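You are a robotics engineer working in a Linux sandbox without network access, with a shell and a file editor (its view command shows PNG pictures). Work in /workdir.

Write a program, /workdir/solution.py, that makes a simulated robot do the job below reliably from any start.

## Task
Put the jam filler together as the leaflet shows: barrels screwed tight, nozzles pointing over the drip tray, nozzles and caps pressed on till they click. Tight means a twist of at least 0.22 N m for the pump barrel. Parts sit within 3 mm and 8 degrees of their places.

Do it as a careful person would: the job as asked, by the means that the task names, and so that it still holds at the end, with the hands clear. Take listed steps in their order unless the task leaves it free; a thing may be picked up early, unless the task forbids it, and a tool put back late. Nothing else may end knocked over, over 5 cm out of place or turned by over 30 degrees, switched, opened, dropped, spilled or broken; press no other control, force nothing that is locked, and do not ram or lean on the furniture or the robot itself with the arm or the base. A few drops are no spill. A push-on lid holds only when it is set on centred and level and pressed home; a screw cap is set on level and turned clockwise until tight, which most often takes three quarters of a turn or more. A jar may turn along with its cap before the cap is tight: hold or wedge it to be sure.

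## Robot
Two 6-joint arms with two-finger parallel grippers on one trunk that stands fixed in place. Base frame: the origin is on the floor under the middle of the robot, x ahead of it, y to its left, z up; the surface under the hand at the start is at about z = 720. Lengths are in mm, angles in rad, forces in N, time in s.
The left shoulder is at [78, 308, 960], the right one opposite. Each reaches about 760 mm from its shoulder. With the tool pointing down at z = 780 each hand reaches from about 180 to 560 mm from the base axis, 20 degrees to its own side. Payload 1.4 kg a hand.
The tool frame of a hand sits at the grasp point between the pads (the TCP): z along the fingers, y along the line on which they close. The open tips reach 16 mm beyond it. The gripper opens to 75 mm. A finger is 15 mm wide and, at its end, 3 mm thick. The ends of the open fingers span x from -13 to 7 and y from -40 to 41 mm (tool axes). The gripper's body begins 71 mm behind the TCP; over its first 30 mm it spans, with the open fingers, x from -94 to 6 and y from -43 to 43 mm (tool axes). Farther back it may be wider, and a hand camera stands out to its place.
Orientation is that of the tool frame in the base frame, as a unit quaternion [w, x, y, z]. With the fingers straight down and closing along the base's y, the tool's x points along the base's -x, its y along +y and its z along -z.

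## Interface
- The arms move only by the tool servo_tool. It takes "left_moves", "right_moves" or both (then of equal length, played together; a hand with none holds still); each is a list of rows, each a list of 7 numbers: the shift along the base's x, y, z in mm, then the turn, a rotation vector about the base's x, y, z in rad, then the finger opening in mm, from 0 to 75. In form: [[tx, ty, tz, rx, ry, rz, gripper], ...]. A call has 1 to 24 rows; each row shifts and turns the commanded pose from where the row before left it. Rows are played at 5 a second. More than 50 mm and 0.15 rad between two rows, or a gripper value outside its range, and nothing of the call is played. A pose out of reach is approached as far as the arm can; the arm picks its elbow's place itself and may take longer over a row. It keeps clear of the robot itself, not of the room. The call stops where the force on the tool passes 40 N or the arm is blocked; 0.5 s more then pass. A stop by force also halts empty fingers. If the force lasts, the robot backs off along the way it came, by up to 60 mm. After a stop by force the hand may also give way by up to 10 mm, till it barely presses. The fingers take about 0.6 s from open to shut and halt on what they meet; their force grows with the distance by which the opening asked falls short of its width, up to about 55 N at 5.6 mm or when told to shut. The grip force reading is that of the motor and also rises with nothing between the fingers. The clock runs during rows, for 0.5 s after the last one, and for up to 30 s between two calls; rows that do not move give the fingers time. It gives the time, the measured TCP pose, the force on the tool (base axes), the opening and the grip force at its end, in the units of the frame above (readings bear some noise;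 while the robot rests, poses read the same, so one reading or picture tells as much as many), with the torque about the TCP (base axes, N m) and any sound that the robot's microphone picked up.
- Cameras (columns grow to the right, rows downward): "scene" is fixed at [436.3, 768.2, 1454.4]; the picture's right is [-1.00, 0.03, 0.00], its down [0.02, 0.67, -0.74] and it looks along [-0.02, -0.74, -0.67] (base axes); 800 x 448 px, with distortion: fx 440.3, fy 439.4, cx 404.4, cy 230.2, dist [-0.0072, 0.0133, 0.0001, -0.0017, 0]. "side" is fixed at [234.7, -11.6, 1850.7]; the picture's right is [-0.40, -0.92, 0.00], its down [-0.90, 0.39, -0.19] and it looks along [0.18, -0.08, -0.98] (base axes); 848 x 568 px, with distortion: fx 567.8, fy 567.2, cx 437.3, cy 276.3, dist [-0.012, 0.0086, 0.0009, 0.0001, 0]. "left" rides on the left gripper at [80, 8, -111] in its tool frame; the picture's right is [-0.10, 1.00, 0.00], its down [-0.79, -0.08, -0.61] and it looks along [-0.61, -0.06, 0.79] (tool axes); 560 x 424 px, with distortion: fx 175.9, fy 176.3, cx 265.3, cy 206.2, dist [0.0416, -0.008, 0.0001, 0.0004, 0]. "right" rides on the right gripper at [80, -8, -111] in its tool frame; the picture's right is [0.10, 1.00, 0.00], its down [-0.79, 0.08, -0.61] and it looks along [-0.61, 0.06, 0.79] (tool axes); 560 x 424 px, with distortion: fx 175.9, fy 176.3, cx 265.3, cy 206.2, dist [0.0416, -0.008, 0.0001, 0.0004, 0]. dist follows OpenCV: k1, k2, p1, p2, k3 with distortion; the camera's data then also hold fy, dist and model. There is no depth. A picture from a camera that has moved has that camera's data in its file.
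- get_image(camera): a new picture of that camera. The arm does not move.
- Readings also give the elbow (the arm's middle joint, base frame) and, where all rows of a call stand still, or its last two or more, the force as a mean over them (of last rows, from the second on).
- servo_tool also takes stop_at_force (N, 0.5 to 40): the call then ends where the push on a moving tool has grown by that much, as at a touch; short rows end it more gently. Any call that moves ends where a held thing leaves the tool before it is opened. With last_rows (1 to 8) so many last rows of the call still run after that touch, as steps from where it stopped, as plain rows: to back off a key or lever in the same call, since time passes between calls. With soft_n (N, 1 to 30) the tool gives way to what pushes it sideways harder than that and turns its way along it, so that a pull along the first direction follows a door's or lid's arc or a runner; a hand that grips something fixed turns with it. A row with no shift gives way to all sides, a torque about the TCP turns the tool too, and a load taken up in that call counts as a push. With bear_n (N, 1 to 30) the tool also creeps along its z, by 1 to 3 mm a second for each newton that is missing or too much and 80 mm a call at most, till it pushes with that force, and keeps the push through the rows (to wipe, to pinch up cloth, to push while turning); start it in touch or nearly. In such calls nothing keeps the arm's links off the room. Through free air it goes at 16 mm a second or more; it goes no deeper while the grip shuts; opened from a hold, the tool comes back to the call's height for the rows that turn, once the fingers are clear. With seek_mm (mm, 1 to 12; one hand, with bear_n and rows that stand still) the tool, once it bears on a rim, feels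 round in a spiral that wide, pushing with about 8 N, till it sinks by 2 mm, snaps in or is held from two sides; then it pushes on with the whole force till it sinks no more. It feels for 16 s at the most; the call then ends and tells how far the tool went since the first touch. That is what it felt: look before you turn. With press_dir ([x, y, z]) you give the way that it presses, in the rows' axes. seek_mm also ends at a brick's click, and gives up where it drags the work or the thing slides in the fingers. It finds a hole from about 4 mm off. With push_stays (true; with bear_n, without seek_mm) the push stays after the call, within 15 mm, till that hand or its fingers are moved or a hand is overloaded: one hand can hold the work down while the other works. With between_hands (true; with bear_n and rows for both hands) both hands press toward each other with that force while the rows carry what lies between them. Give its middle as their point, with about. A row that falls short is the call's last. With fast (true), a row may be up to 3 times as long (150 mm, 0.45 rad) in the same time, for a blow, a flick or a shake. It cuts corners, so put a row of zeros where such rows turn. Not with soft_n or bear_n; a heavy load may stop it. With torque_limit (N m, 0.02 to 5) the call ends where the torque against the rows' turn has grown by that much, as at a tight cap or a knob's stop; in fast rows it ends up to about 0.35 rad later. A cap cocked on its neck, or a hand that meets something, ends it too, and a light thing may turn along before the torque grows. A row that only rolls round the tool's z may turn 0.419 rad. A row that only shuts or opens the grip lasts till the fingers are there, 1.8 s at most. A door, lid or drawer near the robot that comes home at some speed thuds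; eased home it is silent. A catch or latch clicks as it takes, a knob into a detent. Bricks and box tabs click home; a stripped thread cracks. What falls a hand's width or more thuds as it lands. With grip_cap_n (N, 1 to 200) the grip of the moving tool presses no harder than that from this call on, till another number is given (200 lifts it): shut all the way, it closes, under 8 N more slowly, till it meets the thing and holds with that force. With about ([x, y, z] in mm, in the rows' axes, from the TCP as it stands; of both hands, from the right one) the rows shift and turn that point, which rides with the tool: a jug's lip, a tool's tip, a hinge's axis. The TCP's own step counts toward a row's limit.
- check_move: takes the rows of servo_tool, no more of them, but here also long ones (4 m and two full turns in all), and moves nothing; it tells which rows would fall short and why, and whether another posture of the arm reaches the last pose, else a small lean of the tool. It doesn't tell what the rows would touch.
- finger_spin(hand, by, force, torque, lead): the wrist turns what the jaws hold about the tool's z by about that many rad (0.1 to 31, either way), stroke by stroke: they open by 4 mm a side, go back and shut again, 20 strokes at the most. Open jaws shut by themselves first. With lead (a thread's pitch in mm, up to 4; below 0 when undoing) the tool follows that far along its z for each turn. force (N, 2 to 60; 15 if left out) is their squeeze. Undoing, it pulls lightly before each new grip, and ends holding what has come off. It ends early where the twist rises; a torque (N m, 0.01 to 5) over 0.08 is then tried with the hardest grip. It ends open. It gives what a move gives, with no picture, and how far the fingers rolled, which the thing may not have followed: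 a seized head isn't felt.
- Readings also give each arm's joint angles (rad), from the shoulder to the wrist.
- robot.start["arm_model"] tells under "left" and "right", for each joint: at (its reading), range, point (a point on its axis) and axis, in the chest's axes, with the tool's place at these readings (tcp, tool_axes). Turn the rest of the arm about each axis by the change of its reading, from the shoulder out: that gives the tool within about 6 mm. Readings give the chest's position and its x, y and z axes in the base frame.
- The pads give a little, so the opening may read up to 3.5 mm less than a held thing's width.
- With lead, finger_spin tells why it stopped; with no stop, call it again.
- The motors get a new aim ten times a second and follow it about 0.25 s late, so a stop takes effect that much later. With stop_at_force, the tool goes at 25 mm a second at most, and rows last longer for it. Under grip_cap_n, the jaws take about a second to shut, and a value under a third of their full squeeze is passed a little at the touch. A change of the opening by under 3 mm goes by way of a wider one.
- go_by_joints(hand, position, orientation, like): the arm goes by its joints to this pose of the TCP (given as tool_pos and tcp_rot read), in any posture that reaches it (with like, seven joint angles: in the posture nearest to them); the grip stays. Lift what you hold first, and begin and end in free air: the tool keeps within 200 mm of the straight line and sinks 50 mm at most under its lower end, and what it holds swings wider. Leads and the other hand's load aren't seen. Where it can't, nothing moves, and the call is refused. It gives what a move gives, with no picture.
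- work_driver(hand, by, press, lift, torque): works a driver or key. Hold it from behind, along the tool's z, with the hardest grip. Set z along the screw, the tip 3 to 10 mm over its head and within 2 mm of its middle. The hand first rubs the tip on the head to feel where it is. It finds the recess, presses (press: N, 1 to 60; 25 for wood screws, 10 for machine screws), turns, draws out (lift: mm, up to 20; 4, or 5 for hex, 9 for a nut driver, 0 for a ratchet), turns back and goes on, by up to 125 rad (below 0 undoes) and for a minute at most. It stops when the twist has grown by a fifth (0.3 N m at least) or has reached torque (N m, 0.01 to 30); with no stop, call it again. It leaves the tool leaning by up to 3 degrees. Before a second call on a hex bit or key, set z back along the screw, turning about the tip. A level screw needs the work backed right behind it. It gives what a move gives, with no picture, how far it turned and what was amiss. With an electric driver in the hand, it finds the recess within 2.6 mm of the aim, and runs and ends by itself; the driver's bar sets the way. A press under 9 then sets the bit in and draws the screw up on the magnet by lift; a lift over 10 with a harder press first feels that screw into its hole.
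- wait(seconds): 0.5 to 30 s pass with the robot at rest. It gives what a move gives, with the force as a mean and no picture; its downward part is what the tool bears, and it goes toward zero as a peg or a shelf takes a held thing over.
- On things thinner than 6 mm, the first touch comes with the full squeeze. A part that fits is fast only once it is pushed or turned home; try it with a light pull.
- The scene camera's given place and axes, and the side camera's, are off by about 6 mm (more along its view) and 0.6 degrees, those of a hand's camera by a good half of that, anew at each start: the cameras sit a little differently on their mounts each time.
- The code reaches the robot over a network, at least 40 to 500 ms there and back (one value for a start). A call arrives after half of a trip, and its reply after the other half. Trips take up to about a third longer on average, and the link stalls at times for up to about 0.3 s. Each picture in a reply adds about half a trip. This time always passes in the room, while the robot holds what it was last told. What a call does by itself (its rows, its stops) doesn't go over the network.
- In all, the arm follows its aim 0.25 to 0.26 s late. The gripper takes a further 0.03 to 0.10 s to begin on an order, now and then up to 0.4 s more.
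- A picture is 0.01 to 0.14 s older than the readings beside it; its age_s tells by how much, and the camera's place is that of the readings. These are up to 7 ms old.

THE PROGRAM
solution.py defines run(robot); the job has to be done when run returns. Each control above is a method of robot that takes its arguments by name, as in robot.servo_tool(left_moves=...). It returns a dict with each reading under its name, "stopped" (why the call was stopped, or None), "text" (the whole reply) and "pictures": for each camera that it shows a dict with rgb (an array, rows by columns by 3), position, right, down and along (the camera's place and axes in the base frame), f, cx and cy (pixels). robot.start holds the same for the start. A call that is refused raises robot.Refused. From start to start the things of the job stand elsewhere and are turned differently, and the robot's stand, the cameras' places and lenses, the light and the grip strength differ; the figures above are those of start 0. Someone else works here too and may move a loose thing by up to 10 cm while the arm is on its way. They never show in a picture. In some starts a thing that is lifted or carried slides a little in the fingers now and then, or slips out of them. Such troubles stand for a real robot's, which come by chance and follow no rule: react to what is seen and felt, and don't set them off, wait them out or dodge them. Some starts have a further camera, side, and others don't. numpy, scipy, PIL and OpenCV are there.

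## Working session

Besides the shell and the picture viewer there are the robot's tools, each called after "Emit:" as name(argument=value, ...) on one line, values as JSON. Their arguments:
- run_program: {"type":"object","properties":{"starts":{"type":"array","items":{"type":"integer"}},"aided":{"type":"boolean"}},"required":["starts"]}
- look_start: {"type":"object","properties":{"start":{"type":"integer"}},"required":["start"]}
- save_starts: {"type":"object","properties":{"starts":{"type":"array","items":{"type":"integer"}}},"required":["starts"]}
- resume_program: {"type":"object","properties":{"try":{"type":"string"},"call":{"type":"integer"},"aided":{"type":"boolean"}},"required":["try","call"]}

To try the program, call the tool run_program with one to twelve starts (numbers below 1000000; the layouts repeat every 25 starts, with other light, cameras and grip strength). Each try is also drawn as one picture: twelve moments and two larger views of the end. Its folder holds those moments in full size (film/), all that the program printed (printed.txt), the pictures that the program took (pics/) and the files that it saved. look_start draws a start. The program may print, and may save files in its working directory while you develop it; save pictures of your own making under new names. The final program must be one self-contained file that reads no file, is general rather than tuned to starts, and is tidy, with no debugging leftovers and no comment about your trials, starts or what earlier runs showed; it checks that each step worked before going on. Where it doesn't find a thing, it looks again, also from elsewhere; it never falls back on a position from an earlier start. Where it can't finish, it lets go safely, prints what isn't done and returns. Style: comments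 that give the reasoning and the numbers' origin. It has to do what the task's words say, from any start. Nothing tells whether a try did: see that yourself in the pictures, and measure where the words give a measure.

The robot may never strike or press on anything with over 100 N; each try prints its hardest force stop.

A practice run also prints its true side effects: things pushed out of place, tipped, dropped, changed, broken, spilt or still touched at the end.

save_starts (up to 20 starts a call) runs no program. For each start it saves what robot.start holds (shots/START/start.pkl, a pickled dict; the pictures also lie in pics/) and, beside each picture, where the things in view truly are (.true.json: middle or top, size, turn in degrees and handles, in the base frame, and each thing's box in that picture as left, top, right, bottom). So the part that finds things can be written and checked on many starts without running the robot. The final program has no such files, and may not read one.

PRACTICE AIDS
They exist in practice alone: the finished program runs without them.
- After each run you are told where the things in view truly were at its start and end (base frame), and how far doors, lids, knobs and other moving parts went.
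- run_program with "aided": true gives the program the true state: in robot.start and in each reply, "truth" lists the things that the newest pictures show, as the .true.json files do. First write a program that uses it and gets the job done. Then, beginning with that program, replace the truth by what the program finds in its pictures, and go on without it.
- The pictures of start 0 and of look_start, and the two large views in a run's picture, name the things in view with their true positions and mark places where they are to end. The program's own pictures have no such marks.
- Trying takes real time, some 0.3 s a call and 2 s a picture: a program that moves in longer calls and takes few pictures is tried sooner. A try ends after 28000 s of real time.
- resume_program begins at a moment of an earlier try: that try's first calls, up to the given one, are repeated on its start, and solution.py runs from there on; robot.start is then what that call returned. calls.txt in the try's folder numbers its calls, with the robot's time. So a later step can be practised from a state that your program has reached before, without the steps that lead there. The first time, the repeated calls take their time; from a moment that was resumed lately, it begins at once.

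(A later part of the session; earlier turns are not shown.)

```bash
cd /workdir; for s in 176 177; do grep -v '^[0-9]*      \.\|    home\|   find\|vantage\|mount\|trace' runs/026_start$s/log.txt | cut -c1-200; done
```

```text
25 == cp 1
27 ELBOW 0 [0.199, 0.976, 0.0, 0.55, 1.265, 1.527, 0.005] [570.2, -189.2, 938.3]
29 ELBOW 1 [0.199, 0.976, 0.0, 0.546, 1.264, 1.527, 0.005] [570.8, -188.9, 939.1]
31 ELBOW 2 [0.199, 0.976, 0.0, 0.548, 1.264, 1.527, 0.005] [570.7, -188.9, 939.0]
33 ELBOW 3 [0.199, 0.998, 0.0, 0.494, 1.283, 1.527, 0.005] [574.4, -188.1, 942.5]
33 == cp cap
33 ### 12 cap left tilt 25 cost 0.5 at [348.4 106.6 720.1] lean 0 
46    heard thud
46 DROPPED cap [556.6 -10.2 952.8]
60    weak follower 113/0.37 d[-3.3 -4.6] z0 tilt0
60    enter cap 78/0.17 lean 0 [517.3  13.4 885.8] 
60    enter cap 93/0.09 lean 0 [ 518.5 -105.8  884.9] 
60    suspects cap [[519.0, 11.0, 784.0], [518.0, 5.0, 802.0], [586.0, -42.0, 774.0], [594.0, -138.0, 739.0], [291.0, -80.0, 732.0]]
66    close cap fallen 0.74 standing []
66    enter cap 72/0.79 lean 178 [519.5   5.  796.2] d[-2.5 -3. ] z66 tilt6
66 TROUBLE after survey 0 [([534.0, 164.0, 731.0], [720.0, 742.0], 0), ([517.0, 2.0, 798.0], [786.0, 811.0], 6)]
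66 TROUBLE there is no way to get the cap to its place [([534.0, 164.0, 731.0], [720.0, 742.0], 0), ([517.0, 2.0, 798.0], [786.0, 811.0], 6)]
66 TROUBLE RESULT failed [([534.0, 164.0, 731.0], [720.0, 742.0], 0), ([517.0, 2.0, 798.0], [786.0, 811.0], 6)]
68 == cp barrel
68 ### 7 barrel left tilt 20 cost 0.4 at [441.9 224.4 719.6] lean 0 
81    heard thud
81 DROPPED barrel [503.   98.5 898.1]
82    heard thud
94    weak ring 99/0.05 d[-14.8   9.9] z0 tilt0
94    weak valve 30/0.00 
94    enter barrel 160/0.14 lean 1 [517.1  14.3 816.1] 
94    enter barrel 172/0.17 lean 0 [ 518.3 -106.4  814.9] 
94    suspects ring [[452.0, 160.0, 729.0], [396.0, 550.0, 760.0], [469.0, 558.0, 760.0], [542.0, 550.0, 759.0], [592.0, -215.0, 736.0]]
101    close ring fallen 0.84 standing [0.84]
101    enter ring 148/0.87 lean 0 [453.6 161.6 724. ] d[-2.6 -3.6] z0 tilt0
101    suspects valve [[464.0, -327.0, 744.0]]
108    close valve fallen 0.23 standing []
108    suspects barrel [[455.0, 173.0, 743.0], [383.0, 221.0, 743.0], [464.0, 155.0, 743.0], [404.0, 212.0, 743.0], [446.0, 161.0, 743.0]]
113    close barrel fallen 0.37 standing [0.23]
113    enter barrel 145/0.41 lean 96 [455.  173.8 740.3] 
123    close barrel fallen 0.59 standing [0.21]
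123    enter barrel 121/0.85 lean 93 [385.4 227.5 743.6] d[-1.4 -3.5] z-8 tilt93
138    suspects valve [[462.0, -325.0, 749.0]]
143    close valve fallen 0.24 standing []
143 TROUBLE after survey 0 [([384.0, 224.0, 743.0], [712.0, 773.0], 93), ([666.0, 122.0, 755.0], [720.0, 790.0], 0)]
143 ### 7 barrel left tilt 75 cost 4.6 at [352.9 240.3 745.3] lean 93 
158   brought t417 off[-1.9 -0.8] z87.9 lean[ 0.2 -0.7] part 37/0.72 filler 0.65/97 L9 F[0.0, -0.1, 1.0] w40.3  | d[-2.2 -2.9] z88 tilt2
158 TROUBLE there is no room to put the barrel down [([513.0, 10.0, 844.0], [808.0, 880.0], 2), ([666.0, 122.0, 755.0], [720.0, 790.0], 0)]
172    weak cap 59/0.42 d[ 1.6 -6.9] z67 tilt0
172    suspects valve []
188    weak cap 121/0.39 d[ 1.6 -6.9] z67 tilt0
188    suspects valve []
188 TROUBLE after survey 1 [([226.0, 400.0, 964.0], [923.0, 1005.0], 66), ([666.0, 122.0, 755.0], [720.0, 790.0], 0)]
191   brought t495 off[-1.5  0.5] z87.6 lean[ 0.5 -0.3] part 37/0.74 filler 0.68/97 L9 F[-0.3, -0.7, 1.6] w40.3  | d[-2.4 -3.3] z88 tilt2
191 TROUBLE there is no room to put the barrel down [([513.0, 10.0, 844.0], [808.0, 880.0], 2), ([666.0, 122.0, 755.0], [720.0, 790.0], 0)]
204    weak cap 58/0.12 
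204    suspects valve []
204    suspects cap [[536.0, -10.0, 777.0], [587.0, -44.0, 774.0], [518.0, 17.0, 779.0], [361.0, -284.0, 737.0], [388.0, -267.0, 746.0]]
211    close cap fallen 0.69 standing []
211    enter cap 51/0.76 lean 94 [535.6  -9.8 776.3] d[-2.6 -3.2] z40 tilt90
226    suspects valve []
226 TROUBLE after survey 2 [([227.0, 401.0, 963.0], [922.0, 1004.0], 66), ([666.0, 122.0, 755.0], [720.0, 790.0], 0)]
230   brought t587 off[-5.   5.9] z75.5 lean[ 1.9 -1.7] part 49/0.69 filler 0.55/117 L1 F[-0.5, 0.0, -0.2] w40.3  | d[-4.4 -4.1] z77 tilt0
230 TROUBLE there is no room to put the barrel down [([509.0, 14.0, 832.0], [797.0, 867.0], 0), ([666.0, 122.0, 755.0], [720.0, 790.0], 0)]
230 TROUBLE RESULT failed [([509.0, 14.0, 832.0], [797.0, 867.0], 0), ([666.0, 122.0, 755.0], [720.0, 790.0], 0)]
233 == cp valve
233 ### 3 valve left tilt 20 cost 2.3 at [591.7 127.9 720. ] lean 0 
234    heard thud, thud
246 DROPPED valve [513.7  16.  855.1]
259    valve 0.0 0.0
259    enter valve 34/0.00 lean 0 [517.1  13.7 770.6] 
259    valve 0.0 0.0
259    enter valve 29/0.00 lean 0 [ 518.  -107.3  772. ] 
259    suspects valve [[532.0, 81.0, 730.0]]
266    close valve fallen 0.65 standing [0.65]
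266    enter valve 62/0.71 lean 0 [531.9  80.9 730.2] d[-2.9 -2.9] z0 tilt0
266    suspects valve []
281    valve 0.0 0.0
281    enter valve 76/0.00 lean 0 [516.9  13.7 770.2] 
281    valve 0.0 0.0
281    enter valve 48/0.00 lean 0 [ 517.7 -107.5  771.3] 
281    suspects valve []
281 TROUBLE after survey 0 [([529.0, 78.0, 730.0], [720.0, 740.0], 0), ([306.0, 64.0, 10.0], [0.0, 20.0], 0)]
281 TROUBLE missing [([529.0, 78.0, 730.0], [720.0, 740.0], 0), ([306.0, 64.0, 10.0], [0.0, 20.0], 0)]
281 TROUBLE RESULT failed [([529.0, 78.0, 730.0], [720.0, 740.0], 0), ([306.0, 64.0, 10.0], [0.0, 20.0], 0)]
283 == cp hopper
283 ### 14 hopper right tilt 40 cost 1.2 at [ 653.  -260.3  728. ] lean 0 
285    SHIFTED hopper 98/0.53>98/0.92 [-4.1  1.4 -0.8  0.1 -0.   0. ] d[-2.5 -4.9] z8 tilt0
295    out of rack [ 0.4 -0.3 -1.8] 0.85/21 [ 1.6 -0.2  1.9 -0.9  0.9 -0.7]
297 DROPPED hopper [574.7 -23.6 946.4]
311    enter hopper 269/0.21 lean 1 [589.5 -48.8 824. ] 
311    enter hopper 273/0.15 lean 1 [ 651.7 -260.4  783.6] 
311    suspects hopper [[433.0, -88.0, 767.0], [754.0, -151.0, 767.0], [751.0, 29.0, 767.0], [250.0, -202.0, 779.0], [751.0, -70.0, 767.0]]
315    close hopper fallen 0.22 standing [0.27]
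320    close hopper fallen 0.36 standing [0.33]
320    enter hopper 3/1.08 lean 0 [827.3 -84.3 779. ] 
326    close hopper fallen 0.37 standing [0.29]
326    enter hopper 127/0.52 lean 91 [747.3  25.8 766.1] 
326 TROUBLE after survey 0 [([696.0, -116.0, 776.0], [699.0, 853.0], 39)]
326 ### 14 hopper left tilt 75 cost 8.2 at [747.2 -33.2 767. ] lean 91 
329    SHIFTED hopper 33/0.03>55/0.53 [11.6 22.2  0.1  0.1  0.   0.7] 
330    gone? None hopper 32/0.16 0.22 
330 TROUBLE the hopper isn't where it was [([696.0, -120.0, 775.0], [694.0, 856.0], 40)]
344    weak hopper 113/0.34 
344 TROUBLE after survey 1 [([696.0, -120.0, 775.0], [694.0, 856.0], 40)]
344 ### 14 hopper left tilt 70 cost 8.3 at [758.9 -11.1 767.3] lean 91 
350    SHIFTED hopper 19/0.50>33/0.75 [ 3.7  7.9 -0.   0.  -0.  -1.6] 
356    SHIFTED hopper 59/0.37>43/0.57 [ 0.1 -8.1  0.1 -0.  -0.   0.2] 
364 TROUBLE the hopper wasn't gripped as meant [([700.0, -121.0, 772.0], [691.0, 853.0], 46)]
378    weak hopper 72/0.19 
378    enter hopper 227/0.23 lean 1 [590.  -48.  824.2] 
378    enter hopper 214/0.17 lean 0 [ 652.4 -260.9  788.2] 
378    suspects hopper [[751.0, -161.0, 767.0], [246.0, -200.0, 779.0], [919.0, -170.0, 767.0], [286.0, -212.0, 779.0], [370.0, -36.0, 779.0]]
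382    close hopper fallen 0.36 standing [0.3]
382    enter hopper 104/0.47 lean 85 [ 760.7 -160.8  768.5] 
382 TROUBLE after survey 2 [([700.0, -121.0, 772.0], [691.0, 853.0], 46)]
382 ### 14 hopper right tilt 55 cost 4.4 at [ 767.4 -102.4  763.8] lean 85 
385    SHIFTED hopper 32/0.35>43/0.56 [ 1.7 -0.7 -0.  -0.  -0.2 -4.4] 
386    gone? None hopper 34/0.03 0.13 
386 TROUBLE the hopper isn't where it was [([700.0, -121.0, 772.0], [691.0, 853.0], 46)]
386 TROUBLE RESULT failed [([700.0, -121.0, 772.0], [691.0, 853.0], 46)]
388 == cp bar
388 ### 11 bar left tilt 45 cost 2.8 at [336.7 -35.1 720.3] lean 0 
24 == cp 1
26 ELBOW 0 [0.201, 0.981, 0.0, 0.532, 1.255, 1.529, 0.012] [575.1, -187.4, 941.5]
28 ELBOW 1 [0.201, 0.983, 0.0, 0.527, 1.258, 1.529, 0.012] [575.1, -187.5, 941.1]
30 ELBOW 2 [0.201, 0.984, 0.0, 0.527, 1.258, 1.529, 0.012] [575.1, -187.5, 941.0]
32 ELBOW 3 [0.199, 0.988, 0.0, 0.52, 1.26, 1.529, 0.012] [575.8, -188.1, 941.3]
32 == cp barrel
32 ### 7 barrel left tilt 20 cost 0.3 at [449.7 204.8 719.5] lean 0 
47 DROPPED barrel [478.8 126.1 892.1]
59    weak piston 79/0.13 d[4.4 6.4] z0 tilt0
59    enter barrel 172/0.10 lean 0 [516.8  57.6 818.5] 
59    enter barrel 162/0.12 lean 1 [516.2 -63.2 815.5] 
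59    suspects piston [[655.0, 136.0, 736.0], [640.0, 161.0, 858.0]]
64    close piston fallen 0.23 standing []
68    close piston fallen 0.00 standing []
68    suspects barrel [[607.0, 161.0, 743.0], [607.0, 179.0, 743.0], [319.0, 302.0, 743.0], [499.0, 326.0, 743.0], [337.0, 92.0, 743.0]]
73    close barrel fallen 0.40 standing [0.17]
73    enter barrel 173/0.46 lean 97 [604.7 161.1 743.2] d[-2.7  1.9] z-8 tilt93
87    suspects piston [[654.0, 145.0, 728.0], [746.0, 161.0, 781.0]]
93    close piston fallen 0.45 standing [0.33]
93    enter piston 86/0.55 lean 1 [653.7 148.5 768.4] d[-2.7  2.5] z0 tilt0
93 TROUBLE after survey 0 [([359.0, 230.0, 755.0], [720.0, 790.0], 0), ([602.0, 163.0, 743.0], [712.0, 773.0], 93)]
93 ### 7 barrel left tilt 125 cost 16.2 at [570.9 169.  747.2] lean 97 STOP [441.9 146.2 749. ] lean 97
99   LOW barrel part 57/0.39 filler 0.89/56 L0 refined 0.34 [1.5 3. ] d[-2.7  1.9] z-8 tilt93
99 TROUBLE the barrel isn't where it was [([359.0, 230.0, 755.0], [720.0, 790.0], 0), ([602.0, 163.0, 743.0], [712.0, 773.0], 93)]
111    weak piston 123/0.30 d[-2.9  2. ] z0 tilt0
111    enter barrel 148/0.09 lean 0 [517.3  58.3 818.2] 
111    enter barrel 129/0.16 lean 1 [517.3 -63.2 816.4] 
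111    suspects piston [[744.0, 164.0, 783.0], [660.0, 147.0, 733.0]]
115    close piston fallen 0.00 standing []
120    close piston fallen 0.26 standing []
120    enter piston 170/0.29 lean 16 [662.2 145.6 772. ] d[-11.2   5.4] z0 tilt0
120    suspects barrel [[606.0, 160.0, 743.0], [330.0, 304.0, 743.0], [460.0, 280.0, 755.0], [585.0, 163.0, 743.0], [501.0, 307.0, 743.0]]
124    close barrel fallen 0.51 standing [0.18]
124    enter barrel 160/0.53 lean 97 [605.  161.1 742.7] d[-3.   1.9] z-8 tilt93
139    suspects piston [[655.0, 145.0, 728.0], [744.0, 165.0, 782.0], [354.0, 366.0, 764.0]]
146    close piston fallen 0.41 standing [0.31]
146    enter piston 96/0.50 lean 0 [654.3 149.2 768.8] d[-3.3  1.8] z0 tilt0
146 TROUBLE after survey 1 [([359.0, 230.0, 755.0], [720.0, 790.0], 0), ([602.0, 163.0, 743.0], [712.0, 773.0], 93)]
146 ### 7 barrel left tilt 125 cost 17.1 at [571.4 169.5 746.8] lean 97 STOP [441.6 146.3 749. ] lean 97
153   LOW barrel part 57/0.40 filler 0.83/57 L0 refined 0.32 [1.5 3. ] d[-3.1  1.5] z-8 tilt93
153 TROUBLE the barrel isn't where it was [([359.0, 230.0, 755.0], [720.0, 790.0], 0), ([602.0, 163.0, 743.0], [712.0, 773.0], 93)]
165    weak piston 124/0.31 d[-3.2  2. ] z0 tilt0
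165    enter barrel 146/0.11 lean 0 [517.4  58.6 818.2] 
165    enter barrel 130/0.16 lean 1 [517.2 -63.1 816.4] 
165    suspects piston [[744.0, 164.0, 783.0]]
169    close piston fallen 0.00 standing []
169    suspects barrel [[607.0, 160.0, 743.0], [331.0, 304.0, 743.0], [460.0, 280.0, 755.0], [583.0, 163.0, 743.0], [622.0, 154.0, 743.0]]
174    close barrel fallen 0.50 standing [0.16]
174    enter barrel 147/0.62 lean 93 [605.2 160.8 742.4] d[-3.2  2.2] z-8 tilt93
188    suspects piston [[655.0, 145.0, 728.0], [745.0, 165.0, 781.0], [365.0, 367.0, 756.0]]
194    close piston fallen 0.43 standing [0.35]
194    enter piston 98/0.52 lean 0 [654.4 149.2 768.8] d[-3.4  1.8] z0 tilt0
194 TROUBLE after survey 2 [([359.0, 230.0, 755.0], [720.0, 790.0], 0), ([602.0, 163.0, 743.0], [712.0, 773.0], 93)]
194 ### 7 barrel left tilt 120 cost 15.4 at [571.1 168.4 744.3] lean 93 STOP [442.4 145.9 744.7] lean 93
213   put down t560 off[ 12.  146.5] z24.3 lean[12.2 55.9] part 55/0.69 filler 1.00/22 L0 F[-3.0, 0.9, 0.8] w39.6  | d[-2.6  1.8] z-10 tilt93
217    SHIFTED barrel 64/0.57>64/0.76 [-0.6  0.3 -0.1 -0.   0.3 -0.7] d[-3.6  0.2] z-9 tilt93
217 ### 7 barrel left tilt 55 cost 4.0 at [438.5 147.8 742.7] lean 93 
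232   brought t589 off[-5.7  5.1] z82.8 lean[ 1.7 -0.9] part 35/0.86 filler 0.82/102 L0 F[1.0, -0.3, -0.5] w41.0  | d[-3.6  2.4] z82 tilt2
240   put down t601 off[ 31.2 178.3] z-0.2 lean[-2.7  0.8] part 32/0.78 filler 0.66/99 L0 F[-1.4, -0.8, 4.7] w41.0  | d[-4.9  2. ] z0 tilt0
243 TROUBLE RESULT stood [([359.0, 230.0, 755.0], [720.0, 790.0], 0), ([454.0, 179.0, 755.0], [720.0, 790.0], 0)]
243 == cp cap
243 ### 12 cap left tilt 25 cost 0.5 at [557.3 189.2 719.1] lean 0 
256    heard thud
256 DROPPED cap [538.9 124.2 888. ]
268    enter cap 63/0.11 lean 0 [518.9  58.4 878.5] 
268    enter cap 43/0.10 lean 0 [519.4 -61.5 882.4] 
268    suspects cap [[544.0, 148.0, 732.0], [518.0, 60.0, 778.0], [587.0, -1.0, 779.0], [304.0, -138.0, 751.0], [611.0, 570.0, 731.0]]
278    close cap fallen 0.73 standing [0.56]
278    enter cap 54/0.82 lean 87 [543.2 148.9 731. ] d[-3.2  2.1] z-5 tilt90
278 TROUBLE after survey 0 [([540.0, 151.0, 731.0], [715.0, 747.0], 90), ([296.0, -163.0, 731.0], [720.0, 742.0], 0)]
278 TROUBLE there is no way to get the cap to its place [([540.0, 151.0, 731.0], [715.0, 747.0], 90), ([296.0, -163.0, 731.0], [720.0, 742.0], 0)]
278 TROUBLE RESULT failed [([540.0, 151.0, 731.0], [715.0, 747.0], 90), ([296.0, -163.0, 731.0], [720.0, 742.0], 0)]
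280 == cp valve
280 ### 3 valve left tilt 15 cost 2.3 at [313.4  -9.5 721.2] lean 0 
293 DROPPED valve [480.6  21.8 863.2]
306    valve 0.0 0.0
306    enter valve 34/0.00 lean 0 [517.8  58.5 772.5] 
306    valve 0.0 0.0
306    enter valve 31/0.00 lean 0 [518.1 -62.6 774.9] 
306    suspects valve [[379.0, 16.0, 733.0]]
311    close valve fallen 0.62 standing [0.52]
311    enter valve 61/0.68 lean 125 [380.4  14.7 732.5] d[-3.4  2.3] z-7 tilt115
311 TROUBLE after survey 0 [([635.0, 247.0, 730.0], [720.0, 740.0], 0), ([377.0, 17.0, 730.0], [713.0, 747.0], 115)]
311 TROUBLE there is no way to get the valve to its place [([635.0, 247.0, 730.0], [720.0, 740.0], 0), ([377.0, 17.0, 730.0], [713.0, 747.0], 115)]
311 TROUBLE RESULT failed [([635.0, 247.0, 730.0], [720.0, 740.0], 0), ([377.0, 17.0, 730.0], [713.0, 747.0], 115)]
313 == cp piston
313 ### 9 piston left tilt 25 cost 0.5 at [620.3 291.9 719.8] lean 0 
328    heard thud
328 DROPPED piston [563.5 153.8 925.8]
340    enter piston 135/0.05 lean 2 [519.9  60.2 839.4] 
340    enter piston 105/0.07 lean 1 [518.7 -59.8 838. ] 
340    suspects piston [[601.0, 141.0, 740.0], [635.0, 43.0, 876.0], [745.0, 164.0, 783.0]]
344    close piston fallen 0.71 standing [0.36]
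344    enter piston 165/0.85 lean 53 [606.6 105.4 760.1] d[-3.6  2.6] z-5 tilt56
344 TROUBLE after survey 0 [([603.0, 108.0, 760.0], [715.0, 805.0], 56), ([651.0, 151.0, 769.0], [720.0, 818.0], 0)]
344 ### 9 piston left tilt 100 cost 13.8 at [602.4 144.1 730.5] lean 53 STOP [275.5 269.6 732.9] lean 53
347    gone? left valve 21/0.22 0.36 d[-3.4  2.2] z-7 tilt115
364   put down t911 off[-154.  271.] z9.0 lean[28.5 35.7] part 61/0.73 filler 0.00/0 L0 F[0.5, -0.3, -1.1] w13.0  | d[-5.4  1.9] z-10 tilt51
365    heard thud, thud
367   LOW piston part 72/0.06 filler 0.00/0 L0 refined 0.08 [-21.  -16.5] 
367 TROUBLE the piston isn't where it was [([241.0, 385.0, 11.0], [-19.0, 42.0], 99), ([651.0, 151.0, 769.0], [720.0, 818.0], 0)]
378    enter piston 87/0.05 lean 1 [519.   59.2 839.2] 
378    enter piston 109/0.06 lean 1 [519.  -59.9 838.6] 
378    suspects piston [[361.0, 365.0, 760.0], [669.0, 55.0, 849.0], [741.0, 163.0, 781.0]]
383    close piston fallen 0.30 standing []
383    enter piston 117/0.33 lean 32 [341.7 369.9 780. ] 
388    close piston fallen 0.25 standing []
392    close piston fallen 0.00 standing []
407    enter piston 453/0.03 lean 1 [519.2  58.9 838.4] 
407    enter piston 475/0.04 lean 1 [519.1 -60.  838.3] 
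407    suspects piston [[366.0, 366.0, 757.0], [746.0, 164.0, 782.0]]
413    close piston fallen 0.28 standing []
413    enter piston 81/0.32 lean 109 [355.1 411.5 730.7] 
417    close piston fallen 0.00 standing []
417 TROUBLE after survey 1 [([241.0, 385.0, 11.0], [-19.0, 42.0], 99), ([651.0, 151.0, 769.0], [720.0, 818.0], 0)]
417 TROUBLE missing [([241.0, 385.0, 11.0], [-19.0, 42.0], 99), ([651.0, 151.0, 769.0], [720.0, 818.0], 0)]
417 TROUBLE RESULT failed [([241.0, 385.0, 11.0], [-19.0, 42.0], 99), ([651.0, 151.0, 769.0], [720.0, 818.0], 0)]
419 == cp ring
419 ### 5 ring left tilt 15 cost 2.2 at [331.9  98.2 721. ] lean 0 
432 DROPPED ring [524.5  43.5 866.1]
446    enter ring 87/0.04 lean 0 [518.5  57.6 771.5] 
446    enter ring 109/0.02 lean 0 [518.3 -62.2 772.4] 
446    suspects ring [[470.0, 49.0, 778.0], [398.0, 588.0, 759.0], [470.0, 596.0, 759.0], [543.0, 588.0, 758.0], [615.0, 598.0, 758.0]]
450    close ring fallen 0.84 standing []
450    enter ring 143/0.87 lean 162 [468.9  50.3 776.4] d[-3.9  1.7] z44 tilt19
450 TROUBLE after survey 0 [([465.0, 52.0, 776.0], [764.0, 788.0], 19), ([489.0, 323.0, 724.0], [720.0, 728.0], 0)]
450 TROUBLE there is no way to get the ring to its place [([465.0, 52.0, 776.0], [764.0, 788.0], 19), ([489.0, 323.0, 724.0], [720.0, 728.0], 0)]
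450 TROUBLE RESULT failed [([465.0, 52.0, 776.0], [764.0, 788.0], 19), ([489.0, 323.0, 724.0], [720.0, 728.0], 0)]
452 END cpu 537.845821037
```

```bash
cd /workdir/dev; export OMP_NUM_THREADS=1 OPENBLAS_NUM_THREADS=1; cat t34.py | head -30; python t34.py 2>&1 | cut -c1-220 | tail -40
```

```text
from rig import *
import glob,re,calls
for f in sorted(glob.glob('/workdir/runs/0[12]*/log.txt')):
    for l in open(f):
        m=re.match(r'(\d+) TROUBLE the (\w+) slipped',l)
        if not m: continue
        run=f.split('/')[-2]; L=calls.load(run); n=int(m.group(1))
        g=max(i for i in range(n) if L[i][1].get('grip_cap_n')==200); h='left' if 'left_moves' in L[g][1] else 'right'
        r=L[n][2]; p=np.array(r[h+'_tool_pos'])
        print(run,m.group(2),'calls',n-g,'t %.1f'%(r['time_s']-L[g][2]['time_s']),'from',np.round(L[g][2][h+'_tool_pos']),'at',p.round(),(r['stopped'] or '')[:22],len(L[n][1].get(h+'_moves',[])),'w',L[g][2][h+'_width'],L[n-1][2].get(h+'_width'),'F',L[g][2][h+'_grasp_force'])
018_start101 ring calls 4 t 4.9 from [601. 287. 740.] at [546. 308. 911.] stopped in row 8 (left 18 w 44.0 44.0 F 54.1
018_start101 ring calls 26 t 44.3 from [464. 135. 737.] at [ 426. -117.  939.] stopped in row 15 (rig 15 w 44.1 None F 54.2
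018_start111 valve calls 31 t 60.2 from [274. 306. 755.] at [470.  55. 818.] stopped in row 3 (left 3 w 12.0 12.0 F 60.6
020_start121 barrel calls 3 t 2.4 from [572. 262. 775.] at [571. 261. 822.] stopped in row 1 (left 11 w 40.1 None F 53.2
020_start121 bar calls 1 t 1.2 from [340. 101. 742.] at [346. 101. 786.]  3 w 21.3 21.3 F 53.4
023_start125 cap calls 3 t 5.8 from [410. 257. 745.] at [516.   4. 936.] stopped in row 17 (lef 17 w 21.7 None F 54.6
023_start129 tray calls 3 t 4.9 from [ 343. -315.  743.] at [ 387. -262.  860.] stopped in row 7 (righ 15 w 1.9 None F 58.6
023_start133 follower calls 1 t 1.2 from [ 416. -312.  773.] at [ 422. -313.  822.]  3 w 16.2 16.2 F 59.6
023_start135 ring calls 11 t 12.9 from [613. 161. 739.] at [508. -60. 813.] stopped in row 4 (left 4 w 44.2 None F 55.3
023_start147 barrel calls 1 t 2.4 from [654. 264. 788.] at [654. 264. 829.] stopped in row 3 (left 3 w 41.0 41.0 F 50.8
024_start150 barrel calls 4 t 4.7 from [ 673. -131.  775.] at [ 615. -116.  894.] stopped in row 9 (righ 13 w 41.0 None F 54.7
024_start151 barrel calls 4 t 5.5 from [438. 220. 776.] at [484. 155. 897.] stopped in row 8 (left 14 w 40.0 None F 53.6
024_start151 piston calls 1 t 1.3 from [527. 279. 793.] at [530. 278. 837.]  3 w 12.4 12.4 F 53.9
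024_start164 cap calls 3 t 4.5 from [362.  20. 740.] at [427. 102. 938.] stopped in row 12 (lef 16 w 21.6 None F 51.6
024_start165 piston calls 3 t 5.8 from [593. 361. 801.] at [468. 156. 946.] stopped in row 14 (lef 14 w 12.6 None F 54.1
```

```bash
cd /workdir; cat src/m5_plan.py
```

```text
from m4_find import *  #DEV
from collections import namedtuple
from functools import lru_cache


# --------------------------------------------------------------------------
# Planning: what is in the way, how to hold a part, which way to go
# --------------------------------------------------------------------------

DEAR = 14.0                         # a plan that costs more is worth comparing with one that takes two legs
TRUNK = Thing("trunk", np.eye(4))
FINGERTIPS = np.array([0.0, 0.0, 10.0])         # the middle of the pads' ends, in the tool's frame


def other_hand(hand):
    return HANDS[hand == "left"]


# Where an arm may wait (x, y, heading): drawn in, clear of the other arm's work and of the walls.
PARKING = {"left": ((240, 400, 0), (330, 480, 0.3), (120, 520, 1.2)), "right": ((240, -330, 0),)}
Parking = namedtuple("Parking", "pose links")


def parking(world, hand, eye):
    """The place where the waiting arm hides least of the table from this eye."""
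    table = grid(np.arange(340, 700, 20), np.arange(-260, 400, 20), TABLE + 20).reshape(-1, 3)
    places = []
    for x, y, heading in PARKING[hand]:
        frames = chain(hand, inverse(hand, shift(x, y, 980) @ tool(heading, 0.15))[0])
        links = (("upper arm", 1), ("forearm", 2), ("wrist", 3), ("palm", -1))
        places.append(Parking(frames[-1], [Thing(kind, frames[i]) for kind, i in links]))
    return min(places, key=lambda place: world.hidden(eye, table, place.links).sum())


@lru_cache
def finger_balls(opening):
    """Balls (x, y, z, radius) over both fingers. The radii are margins, which grow away from the tips."""
    zs, backs, thicks = np.array(FINGER[::-1], float).T
    balls = []
    for z in np.linspace(16, -58, 11):
        back, thick = np.interp(z, zs, backs), np.interp(z, zs, thicks)
        for i, x in enumerate(np.linspace(7, back, int((7 - back) / 12) + 2)):
            for y in (0, thick) if i == 0 or x == back else (thick,):
                balls += [(x, sign * (opening / 2 + y), z, 1.5 + (16 - z) / 20) for sign in (-1, 1)]
    return np.array(balls)


def body_balls(hand):
    """Balls over the gripper's body, its motor, the camera's stalk and, last, the camera."""
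    return np.array([(x, y, -86, 21) for x in np.linspace(-79, -9, 5) for y in np.linspace(-30, 30, 4)]
                    + [(-44, 0, z, 40) for z in (-115, -145, -175)]
                    + [(x, 0, -120, 17) for x in (0, 18, 36, 54, 72)] + [(92, 8 * SIDE[hand], -116, 25)], float)


def clearance(world, hand, poses, q, opening, part=None, carried=False):
    """How far the arm keeps from everything in these tool poses. The fingers may graze the table, and touch
    the part. The other arm is parked meanwhile, and the robot won't come within some 30 mm of it."""
    things = [t for t in world.things if t is not part and t.holder not in HANDS] + [TRUNK]
    rough = [t for t in things if t.kind == "room"]     # drawn so generously that a part may stand inside it
    frames = chain(hand, q)
    fingers, body = finger_balls(round(opening)), body_balls(hand)
    links = np.concatenate([apply(frames[2], [(x, 0, 55.0) for x in (0, 80, 160)]),
                            apply(frames[3], [(0, 0, 0), (0, 0, -WRIST), (60, 0, -WRIST)])], 1)
    bulk = np.concatenate([apply(poses, body[:, :3]), links], 1), np.r_[body[:, 3], [60.0] * 3, [50.0] * 3]
    tips = apply(poses, fingers[:, :3]), fingers[:, 3]
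    found = [gaps(world, *bulk, things), (bulk[0][..., 2] - bulk[1]).min(1) - TABLE,
             gaps(world, bulk[0], bulk[1] + 30, world.parking[other_hand(hand)].links),
             gaps(world, *tips, [t for t in things if t not in rough]), np.maximum(5 + gaps(world, *tips, rough), 1),
             np.where((tips[0][..., 2] - tips[1]).min(1) > TABLE - 3.5, AMPLE, -AMPLE)]
    camera = apply(poses, body[-1:, :3])
    for link, frame in (("upper arm", frames[1]), ("forearm", frames[2])):
        found.append(SHAPES[link].distance(apply(inv(frame), camera)[:, 0]) - body[-1, 3])
    if carried:
        corners = apply(poses, apply(part.pose, part.shape.corners))
        found += [gaps(world, corners, np.full(corners.shape[1], 4.0), things), corners[..., 2].min(1) - TABLE]
    return np.min(found, 0)


# A way to hold a part: the tool's pose in the part's frame, the width between the pads,
# and the openings to come with and to leave with.
Grip = namedtuple("Grip", "pose width opening release tilt")

# Where each kind is held: x, y, heading, the height of the fingertips above its foot, and the width there.
# The hopper is wider than the jaws and the tray lies close by the block, so these are pinched by a wall.
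HOLDS = {
    "tray": [(53.7, 0, h, 9, 2.5) for h in (-np.pi / 2, np.pi / 2)] + [(0, y, 0, 9, 2.5) for y in (-23.7, 23.7)],
    "nozzle": [(0, 0, h, 19.5, 20.4) for h in np.radians(np.arange(-45, 46, 7.5))],
    "valve": [(0, 0, 0, 12.3, 13.2)],
    "ring": [(0, 0, 0, 0.8, 45.6)],
    "barrel": [(0, 0, 0, 42, 41.5)],
    "piston": [(0, 0, 0, 58, 14)],
    "bar": [(0, 0, 0, 10, 20.4), (0, 0, np.pi / 2, 11.5, 62)],
    "cap": [(0, 0, 0, 6, 22.6)],
    "hopper": [(0, y, 0, 101, 4) for y in (-43, 43)],
    "follower": [(0, 0, 0, 44, 16.8)],
    "lid": [(0, 0, 0, 15, 18.6)],
}
# A nozzle on its side can be held only with one finger over its spout.
ODD_HOLDS = {"nozzle": [(0, 0, h, 28.5, 20.4) for h in np.radians([-90, -75, 75, 90])]}


def grips(kind, odd=False):
    """The arms reach the filler only with the tool leaning forward, so each hold comes in many tilts; with odd,
    also in those for a part that lies. The lowest corner of the fingertips, which are 13 mm long, stays at the
    hold's height, with the pads' middle on the part's."""
    out = []
    for x, y, heading, height, width in HOLDS[kind] + ODD_HOLDS.get(kind, []) * odd:
        for tilt in np.radians(range(-50, 141, 5) if odd else range(-10, 66, 5)):
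            front = shift(-7 * (1 - min(tilt, np.pi / 2) / 0.8), 0, max(-13 * np.sin(tilt), 0))
            pose = shift(x, y, height) @ turn(2, heading) @ front @ tool(0, tilt) @ shift(-7, 0, -16)
            out.append(Grip(pose, width, min(width + 19, 75), width + 9, tilt))
    return out


def twins(kind):
    """The turns about its axis that leave a part as it was."""
    return turn(2, np.linspace(0, 2 * np.pi, 48 if kind in ROUND else 1 if kind == "nozzle" else 2, endpoint=False))


class Site:
    """A pose of a part with the way straight up from it, and what it costs a hand to hold the part there:
    for each grip and each of the part's twins, more near the joints' limits, and inf beyond them.
    A part is never held quite as planned, so once it is in the hand, the margins are let off by slack (mm)."""

    def __init__(self, world, hand, part, pose, rise, ways, slack=0.0):
        self.world, self.hand, self.part, self.slack = world, hand, part, slack
        self.middle = apply(pose, part.shape.ball[0])
        self.poses = (shift(0, 0, np.linspace(0, rise, 3))[:, None, None] @ pose @ twins(part.kind)
                      @ np.array([g.pose for g in ways])[:, None])
        self.q, room = world.joints_for(hand, self.poses)
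        room, q = room.min(0), self.q[0]
        self.costs = np.where(room > 0.02 - slack / 100, 3 * np.clip(1 - room / 0.3, 0, None) ** 2
                              + 0.15 * q[..., 5] ** 2 + 0.5 * (q[..., 4] - np.pi / 2) ** 2
                              + 6 * np.clip(0.85 - q[..., 2], 0, None) ** 2, np.inf)

    def blind(self):
        """For each grip and twin, the share of the way down on which the hand's camera can't see the part."""
        eyes = apply(self.poses, body_balls(self.hand)[-1:, :3]).reshape(-1, 3)
        others = [t for t in self.world.things if t not in (self.part, self.part.holder) and t.kind != "room"]
        return self.world.hidden(self.middle, eyes, others).reshape(self.poses.shape[:3]).mean(0)

    def best(self, i, opening):
        """The cost of grip i with what is in the way counted in, and the twin that gives it."""
        costs, able = self.costs[i].copy(), np.isfinite(self.costs[i])
        if not able.any():
            return np.inf, None
        gap = clearance(self.world, self.hand, self.poses[:, i, able].reshape(-1, 4, 4),
                        self.q[:, i, able].reshape(-1, 6), opening, self.part).reshape(3, -1).min(0)
        costs[able] += np.where(gap > -self.slack, 4 * np.clip(1 - gap / 9, 0, None) ** 2, np.inf)
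        return costs.min(), twins(self.part.kind)[costs.argmin()]


# A plan: which hand holds the part how, as which of its twins it is taken up, and where on the table
# it is put down to be gripped anew (None: it goes straight to its place).
Plan = namedtuple("Plan", "cost hand grip take stop", defaults=(np.inf, None, None, None, None))


def best_plan(world, part, start, goal, rise, failed=(), slack=0.0):
    """The cheapest way for one hand to take the part from start to the goal, which it enters from rise above.
    Setting down counts more than taking up, an upright tool sees and presses better than a leaning one,
    and what is like the plans that failed is shunned."""
    ways, tries, best = grips(part.kind, slack > 0 or max(lean_of(start), lean_of(goal)) > 0.2), [], Plan()
    for hand in HANDS:
        take, give = Site(world, hand, part, start, 50, ways, slack), Site(world, hand, part, goal, rise, ways)
        take.costs += 3 * take.blind()
        for i, grip in enumerate(ways):
            own = 2.5 * grip.tilt ** 2 + sum(0.3 + 0.6 * (abs(p.grip.tilt - grip.tilt) < 0.05) for p in failed if p.hand == hand)
            tries.append((own + take.costs[i].min() + 1.5 * give.costs[i].min(), own, i, take, give))
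    for least, own, i, take, give in sorted(tries, key=lambda t: t[0]):
        if least >= best.cost:
            break
        (a, twin), b = take.best(i, ways[i].opening), give.best(i, ways[i].release)[0]
        if own + a + 1.5 * b < best.cost:
            best = Plan(own + a + 1.5 * b, take.hand, ways[i], twin)
    return best


def stops(world, part, hand, attitude, count):
    """Poses in which the part, turned like that, could be put on the table, the handiest first."""
    pose, others = laid(part.kind, attitude), [t for t in world.things if t is not part and t.holder not in HANDS]
    places = grid(np.arange(300, 520, 30), np.arange(-420, 500, 30), TABLE).reshape(-1, 3)
    reach = norm(apply(pose, part.shape.corners)[:, :2]).max() + 20
    room = gaps(world, places[:, None] + np.array([4, 15, 40])[:, None] * UP, np.full(3, reach), others)
    cost = norm(places[:, :2] - (380, 220 * SIDE[hand])) + 0.3 * norm(places - world.pose(part)[:3, 3]) - 6 * room
    kept = []
    for place in places[[i for i in np.argsort(cost) if room[i] > 0]]:
        if len(kept) < count and all(norm(place - other) > 50 for other in kept):
            kept.append(place)
    return [shift(place) @ pose for place in kept]


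def plan_for(world, part, goal, rise, failed):
    """The plan for the part's next leg. Where no grip suits both its pose and the goal, it is first stood on a
    handy spot; where none suits that either, it is first laid there the way it lies, but turned."""
    here, upright = world.pose(part), turn(2, yaw_of(goal))
    stands = [] if part.kind == "nozzle" else [p for h in HANDS for p in stops(world, part, h, upright, 2)]

    def onward(start, failed=(), slack=0.0):
        plans = [best_plan(world, part, start, goal, rise, failed, slack)]
        if plans[0].cost > DEAR:
            for stop in stands:
                plan = best_plan(world, part, start, shift(0, 0, 3) @ stop, 35, failed, slack)
                plans.append(plan._replace(cost=plan.cost + 4, stop=stop))
        return min(plans, key=lambda p: p.cost)

    for slack in (0.0, 4.0):
        plan = onward(here, failed, slack)
        if not plan.hand and lean_of(here) > 0.2:
            turned = [p for h in HANDS for yaw in np.arange(8) * np.pi / 4
                      for p in stops(world, part, h, turn(2, yaw) @ here, 1)]
            plans = [best_plan(world, part, here, shift(0, 0, 3) @ p, 35, failed, slack)._replace(stop=p) for p in turned]
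            plan = min([plan] + [p._replace(cost=p.cost + onward(p.stop).cost) for p in plans if p.hand], key=lambda p: p.cost)
        if plan.hand:
            break
    return plan


def stroke_plan(world, hand, barrel, pose):
    """How this hand can best turn a barrel that has this pose: the merit, the grip, and the headings at which
    a stroke begins and ends. Long strokes are best, by an upright tool, and not at the arm's full stretch."""
    ways, best = grips("barrel"), (-np.inf, None, 0, 0)
    site = Site(world, hand, barrel, pose, 12, ways)
    headings = wrap(yaw_of(twins("barrel")))
    order = np.argsort(headings)
    for i, grip in enumerate(ways):
        free = site.costs[i] < 2.4
        if free.any():
            free[free] = clearance(world, hand, site.poses[0, i, free], site.q[0, i, free], grip.opening, barrel) > 3
        for able, bonus in ((free, 0), (free & (site.q[:, i, :, 2].min(0) > 0.68), 1.2)):
            for run in np.split(order, np.flatnonzero(~able[order])):
                run = headings[run[able[run]]]
                if len(run) > 3:
                    middle, half = (run[0] + run[-1]) / 2, min((run[-1] - run[0]) / 2, 1.2)
                    merit = bonus + 2 * half - abs(grip.tilt)
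                    best = max(best, (merit, grip, middle + half, middle - half), key=lambda b: b[0])
    return best


def within_reach(world, hand, pose, spare=0.15):
    """The joints for this pose, drawn back toward the shoulder as far as is needed, and kept off their ends."""
    back = (shoulder(hand) - pose[:3, 3]) * (1, 1, 0)
    q, room = world.joints_for(hand, shift(np.arange(0, 240, 4)[:, None] * back / norm(back)) @ pose)
    return q[np.argmax(np.minimum(room, spare) - 1e-4 * np.arange(len(room)))].clip(JOINT_LOW + 0.02, JOINT_HIGH - 0.02)


def route(world, hand, goal, opening, part=None):
    """Joint angles at the corners of a way to the goal: up, across and down. It crosses above the tallest
    loose part, since one may have been moved, and higher where that clears the filler better."""
    ends = world.tool(hand), goal
    first, last = world.joints[hand], world.joints_for(hand, goal)[0].clip(JOINT_LOW + 0.005, JOINT_HIGH - 0.005)
    below = np.vstack([finger_balls(round(opening))[:, :3], body_balls(hand)[-1:, :3] + (18, 0, 18)]
                      + ([apply(part.pose, part.shape.corners)] if part else []))
    hang = max(p[2, 3] - apply(p, below)[:, 2].min() for p in ends)
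    near = norm(ends[0][:2, 3] - goal[:2, 3]) < 40
    best = (-np.inf, None)
    for floor in ([0] if near else []) + [110, 140, 170, 200, 230, 260]:
        tops = [within_reach(world, hand, shift(0, 0, TABLE + floor + hang - p[2, 3]) @ p)
                if p[2, 3] < TABLE + floor + hang else q for p, q in zip(ends, (first, last))]
        corners = np.array([first, *tops, last])
        q = np.vstack([np.linspace(a, b, int(np.abs(b - a).max() / 0.035) + 2) for a, b in zip(corners, corners[1:])])
        poses = world.pose_at(hand, q)
        gap = clearance(world, hand, poses, q, opening, part, part is not None)
        # The ends are as they are; away from them the arm is to keep more and more distance.
        away = np.minimum(*(norm(poses[:, :3, 3] - p[:3, 3]) / 4 + g for p, g in zip(ends, gap[[0, -1]])))
        merit = (gap - np.minimum(away, 20)).min()
        if merit > best[0] + 1:
            best = merit, corners
        if merit > -3:
            break
    return best[1]


def overhead(world, hand, pose, load):
    """The pose, raised as far as that keeps the arm clearer of everything and it still reaches."""
    rises = np.arange(0, 140, 20)
    q = np.array([within_reach(world, hand, shift(0, 0, rise) @ pose) for rise in rises])
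    poses = world.pose_at(hand, q)
    gap = np.minimum(clearance(world, hand, poses, q, 75, load, load is not None), 20)
    return poses[np.argmax(gap - 0.1 * rises - 100 * (world.joints_for(hand, poses)[1] < 0))]


def close_ups(world, point):
    """Two ways (hand and tool pose) to see a point from some 200 mm. The camera sees best just short of the
    fingers, so the point is put 75 mm beyond the TCP; the farther out, the more the tool has to lean."""
    ways = []
    for hand in HANDS:
        away = point - shoulder(hand)
        for side in (-0.8, 0, 0.8):
            pose = tool(np.arctan2(away[1], away[0]) + side, np.clip((norm(away[:2]) - 380) / 450, 0, 0.65))
            pose = overhead(world, hand, shift(point) @ pose @ shift(-15, 0, -75), world.load(hand))
            eye = (pose @ world.mount[hand])[:3, 3]
            ways.append((norm(eye - point) + 300 * world.hidden(eye, point[None] - 15 * UP, world.things)[0], hand, pose))
    return [way[1:] for way in sorted(ways, key=lambda w: w[0])[:2]]
```

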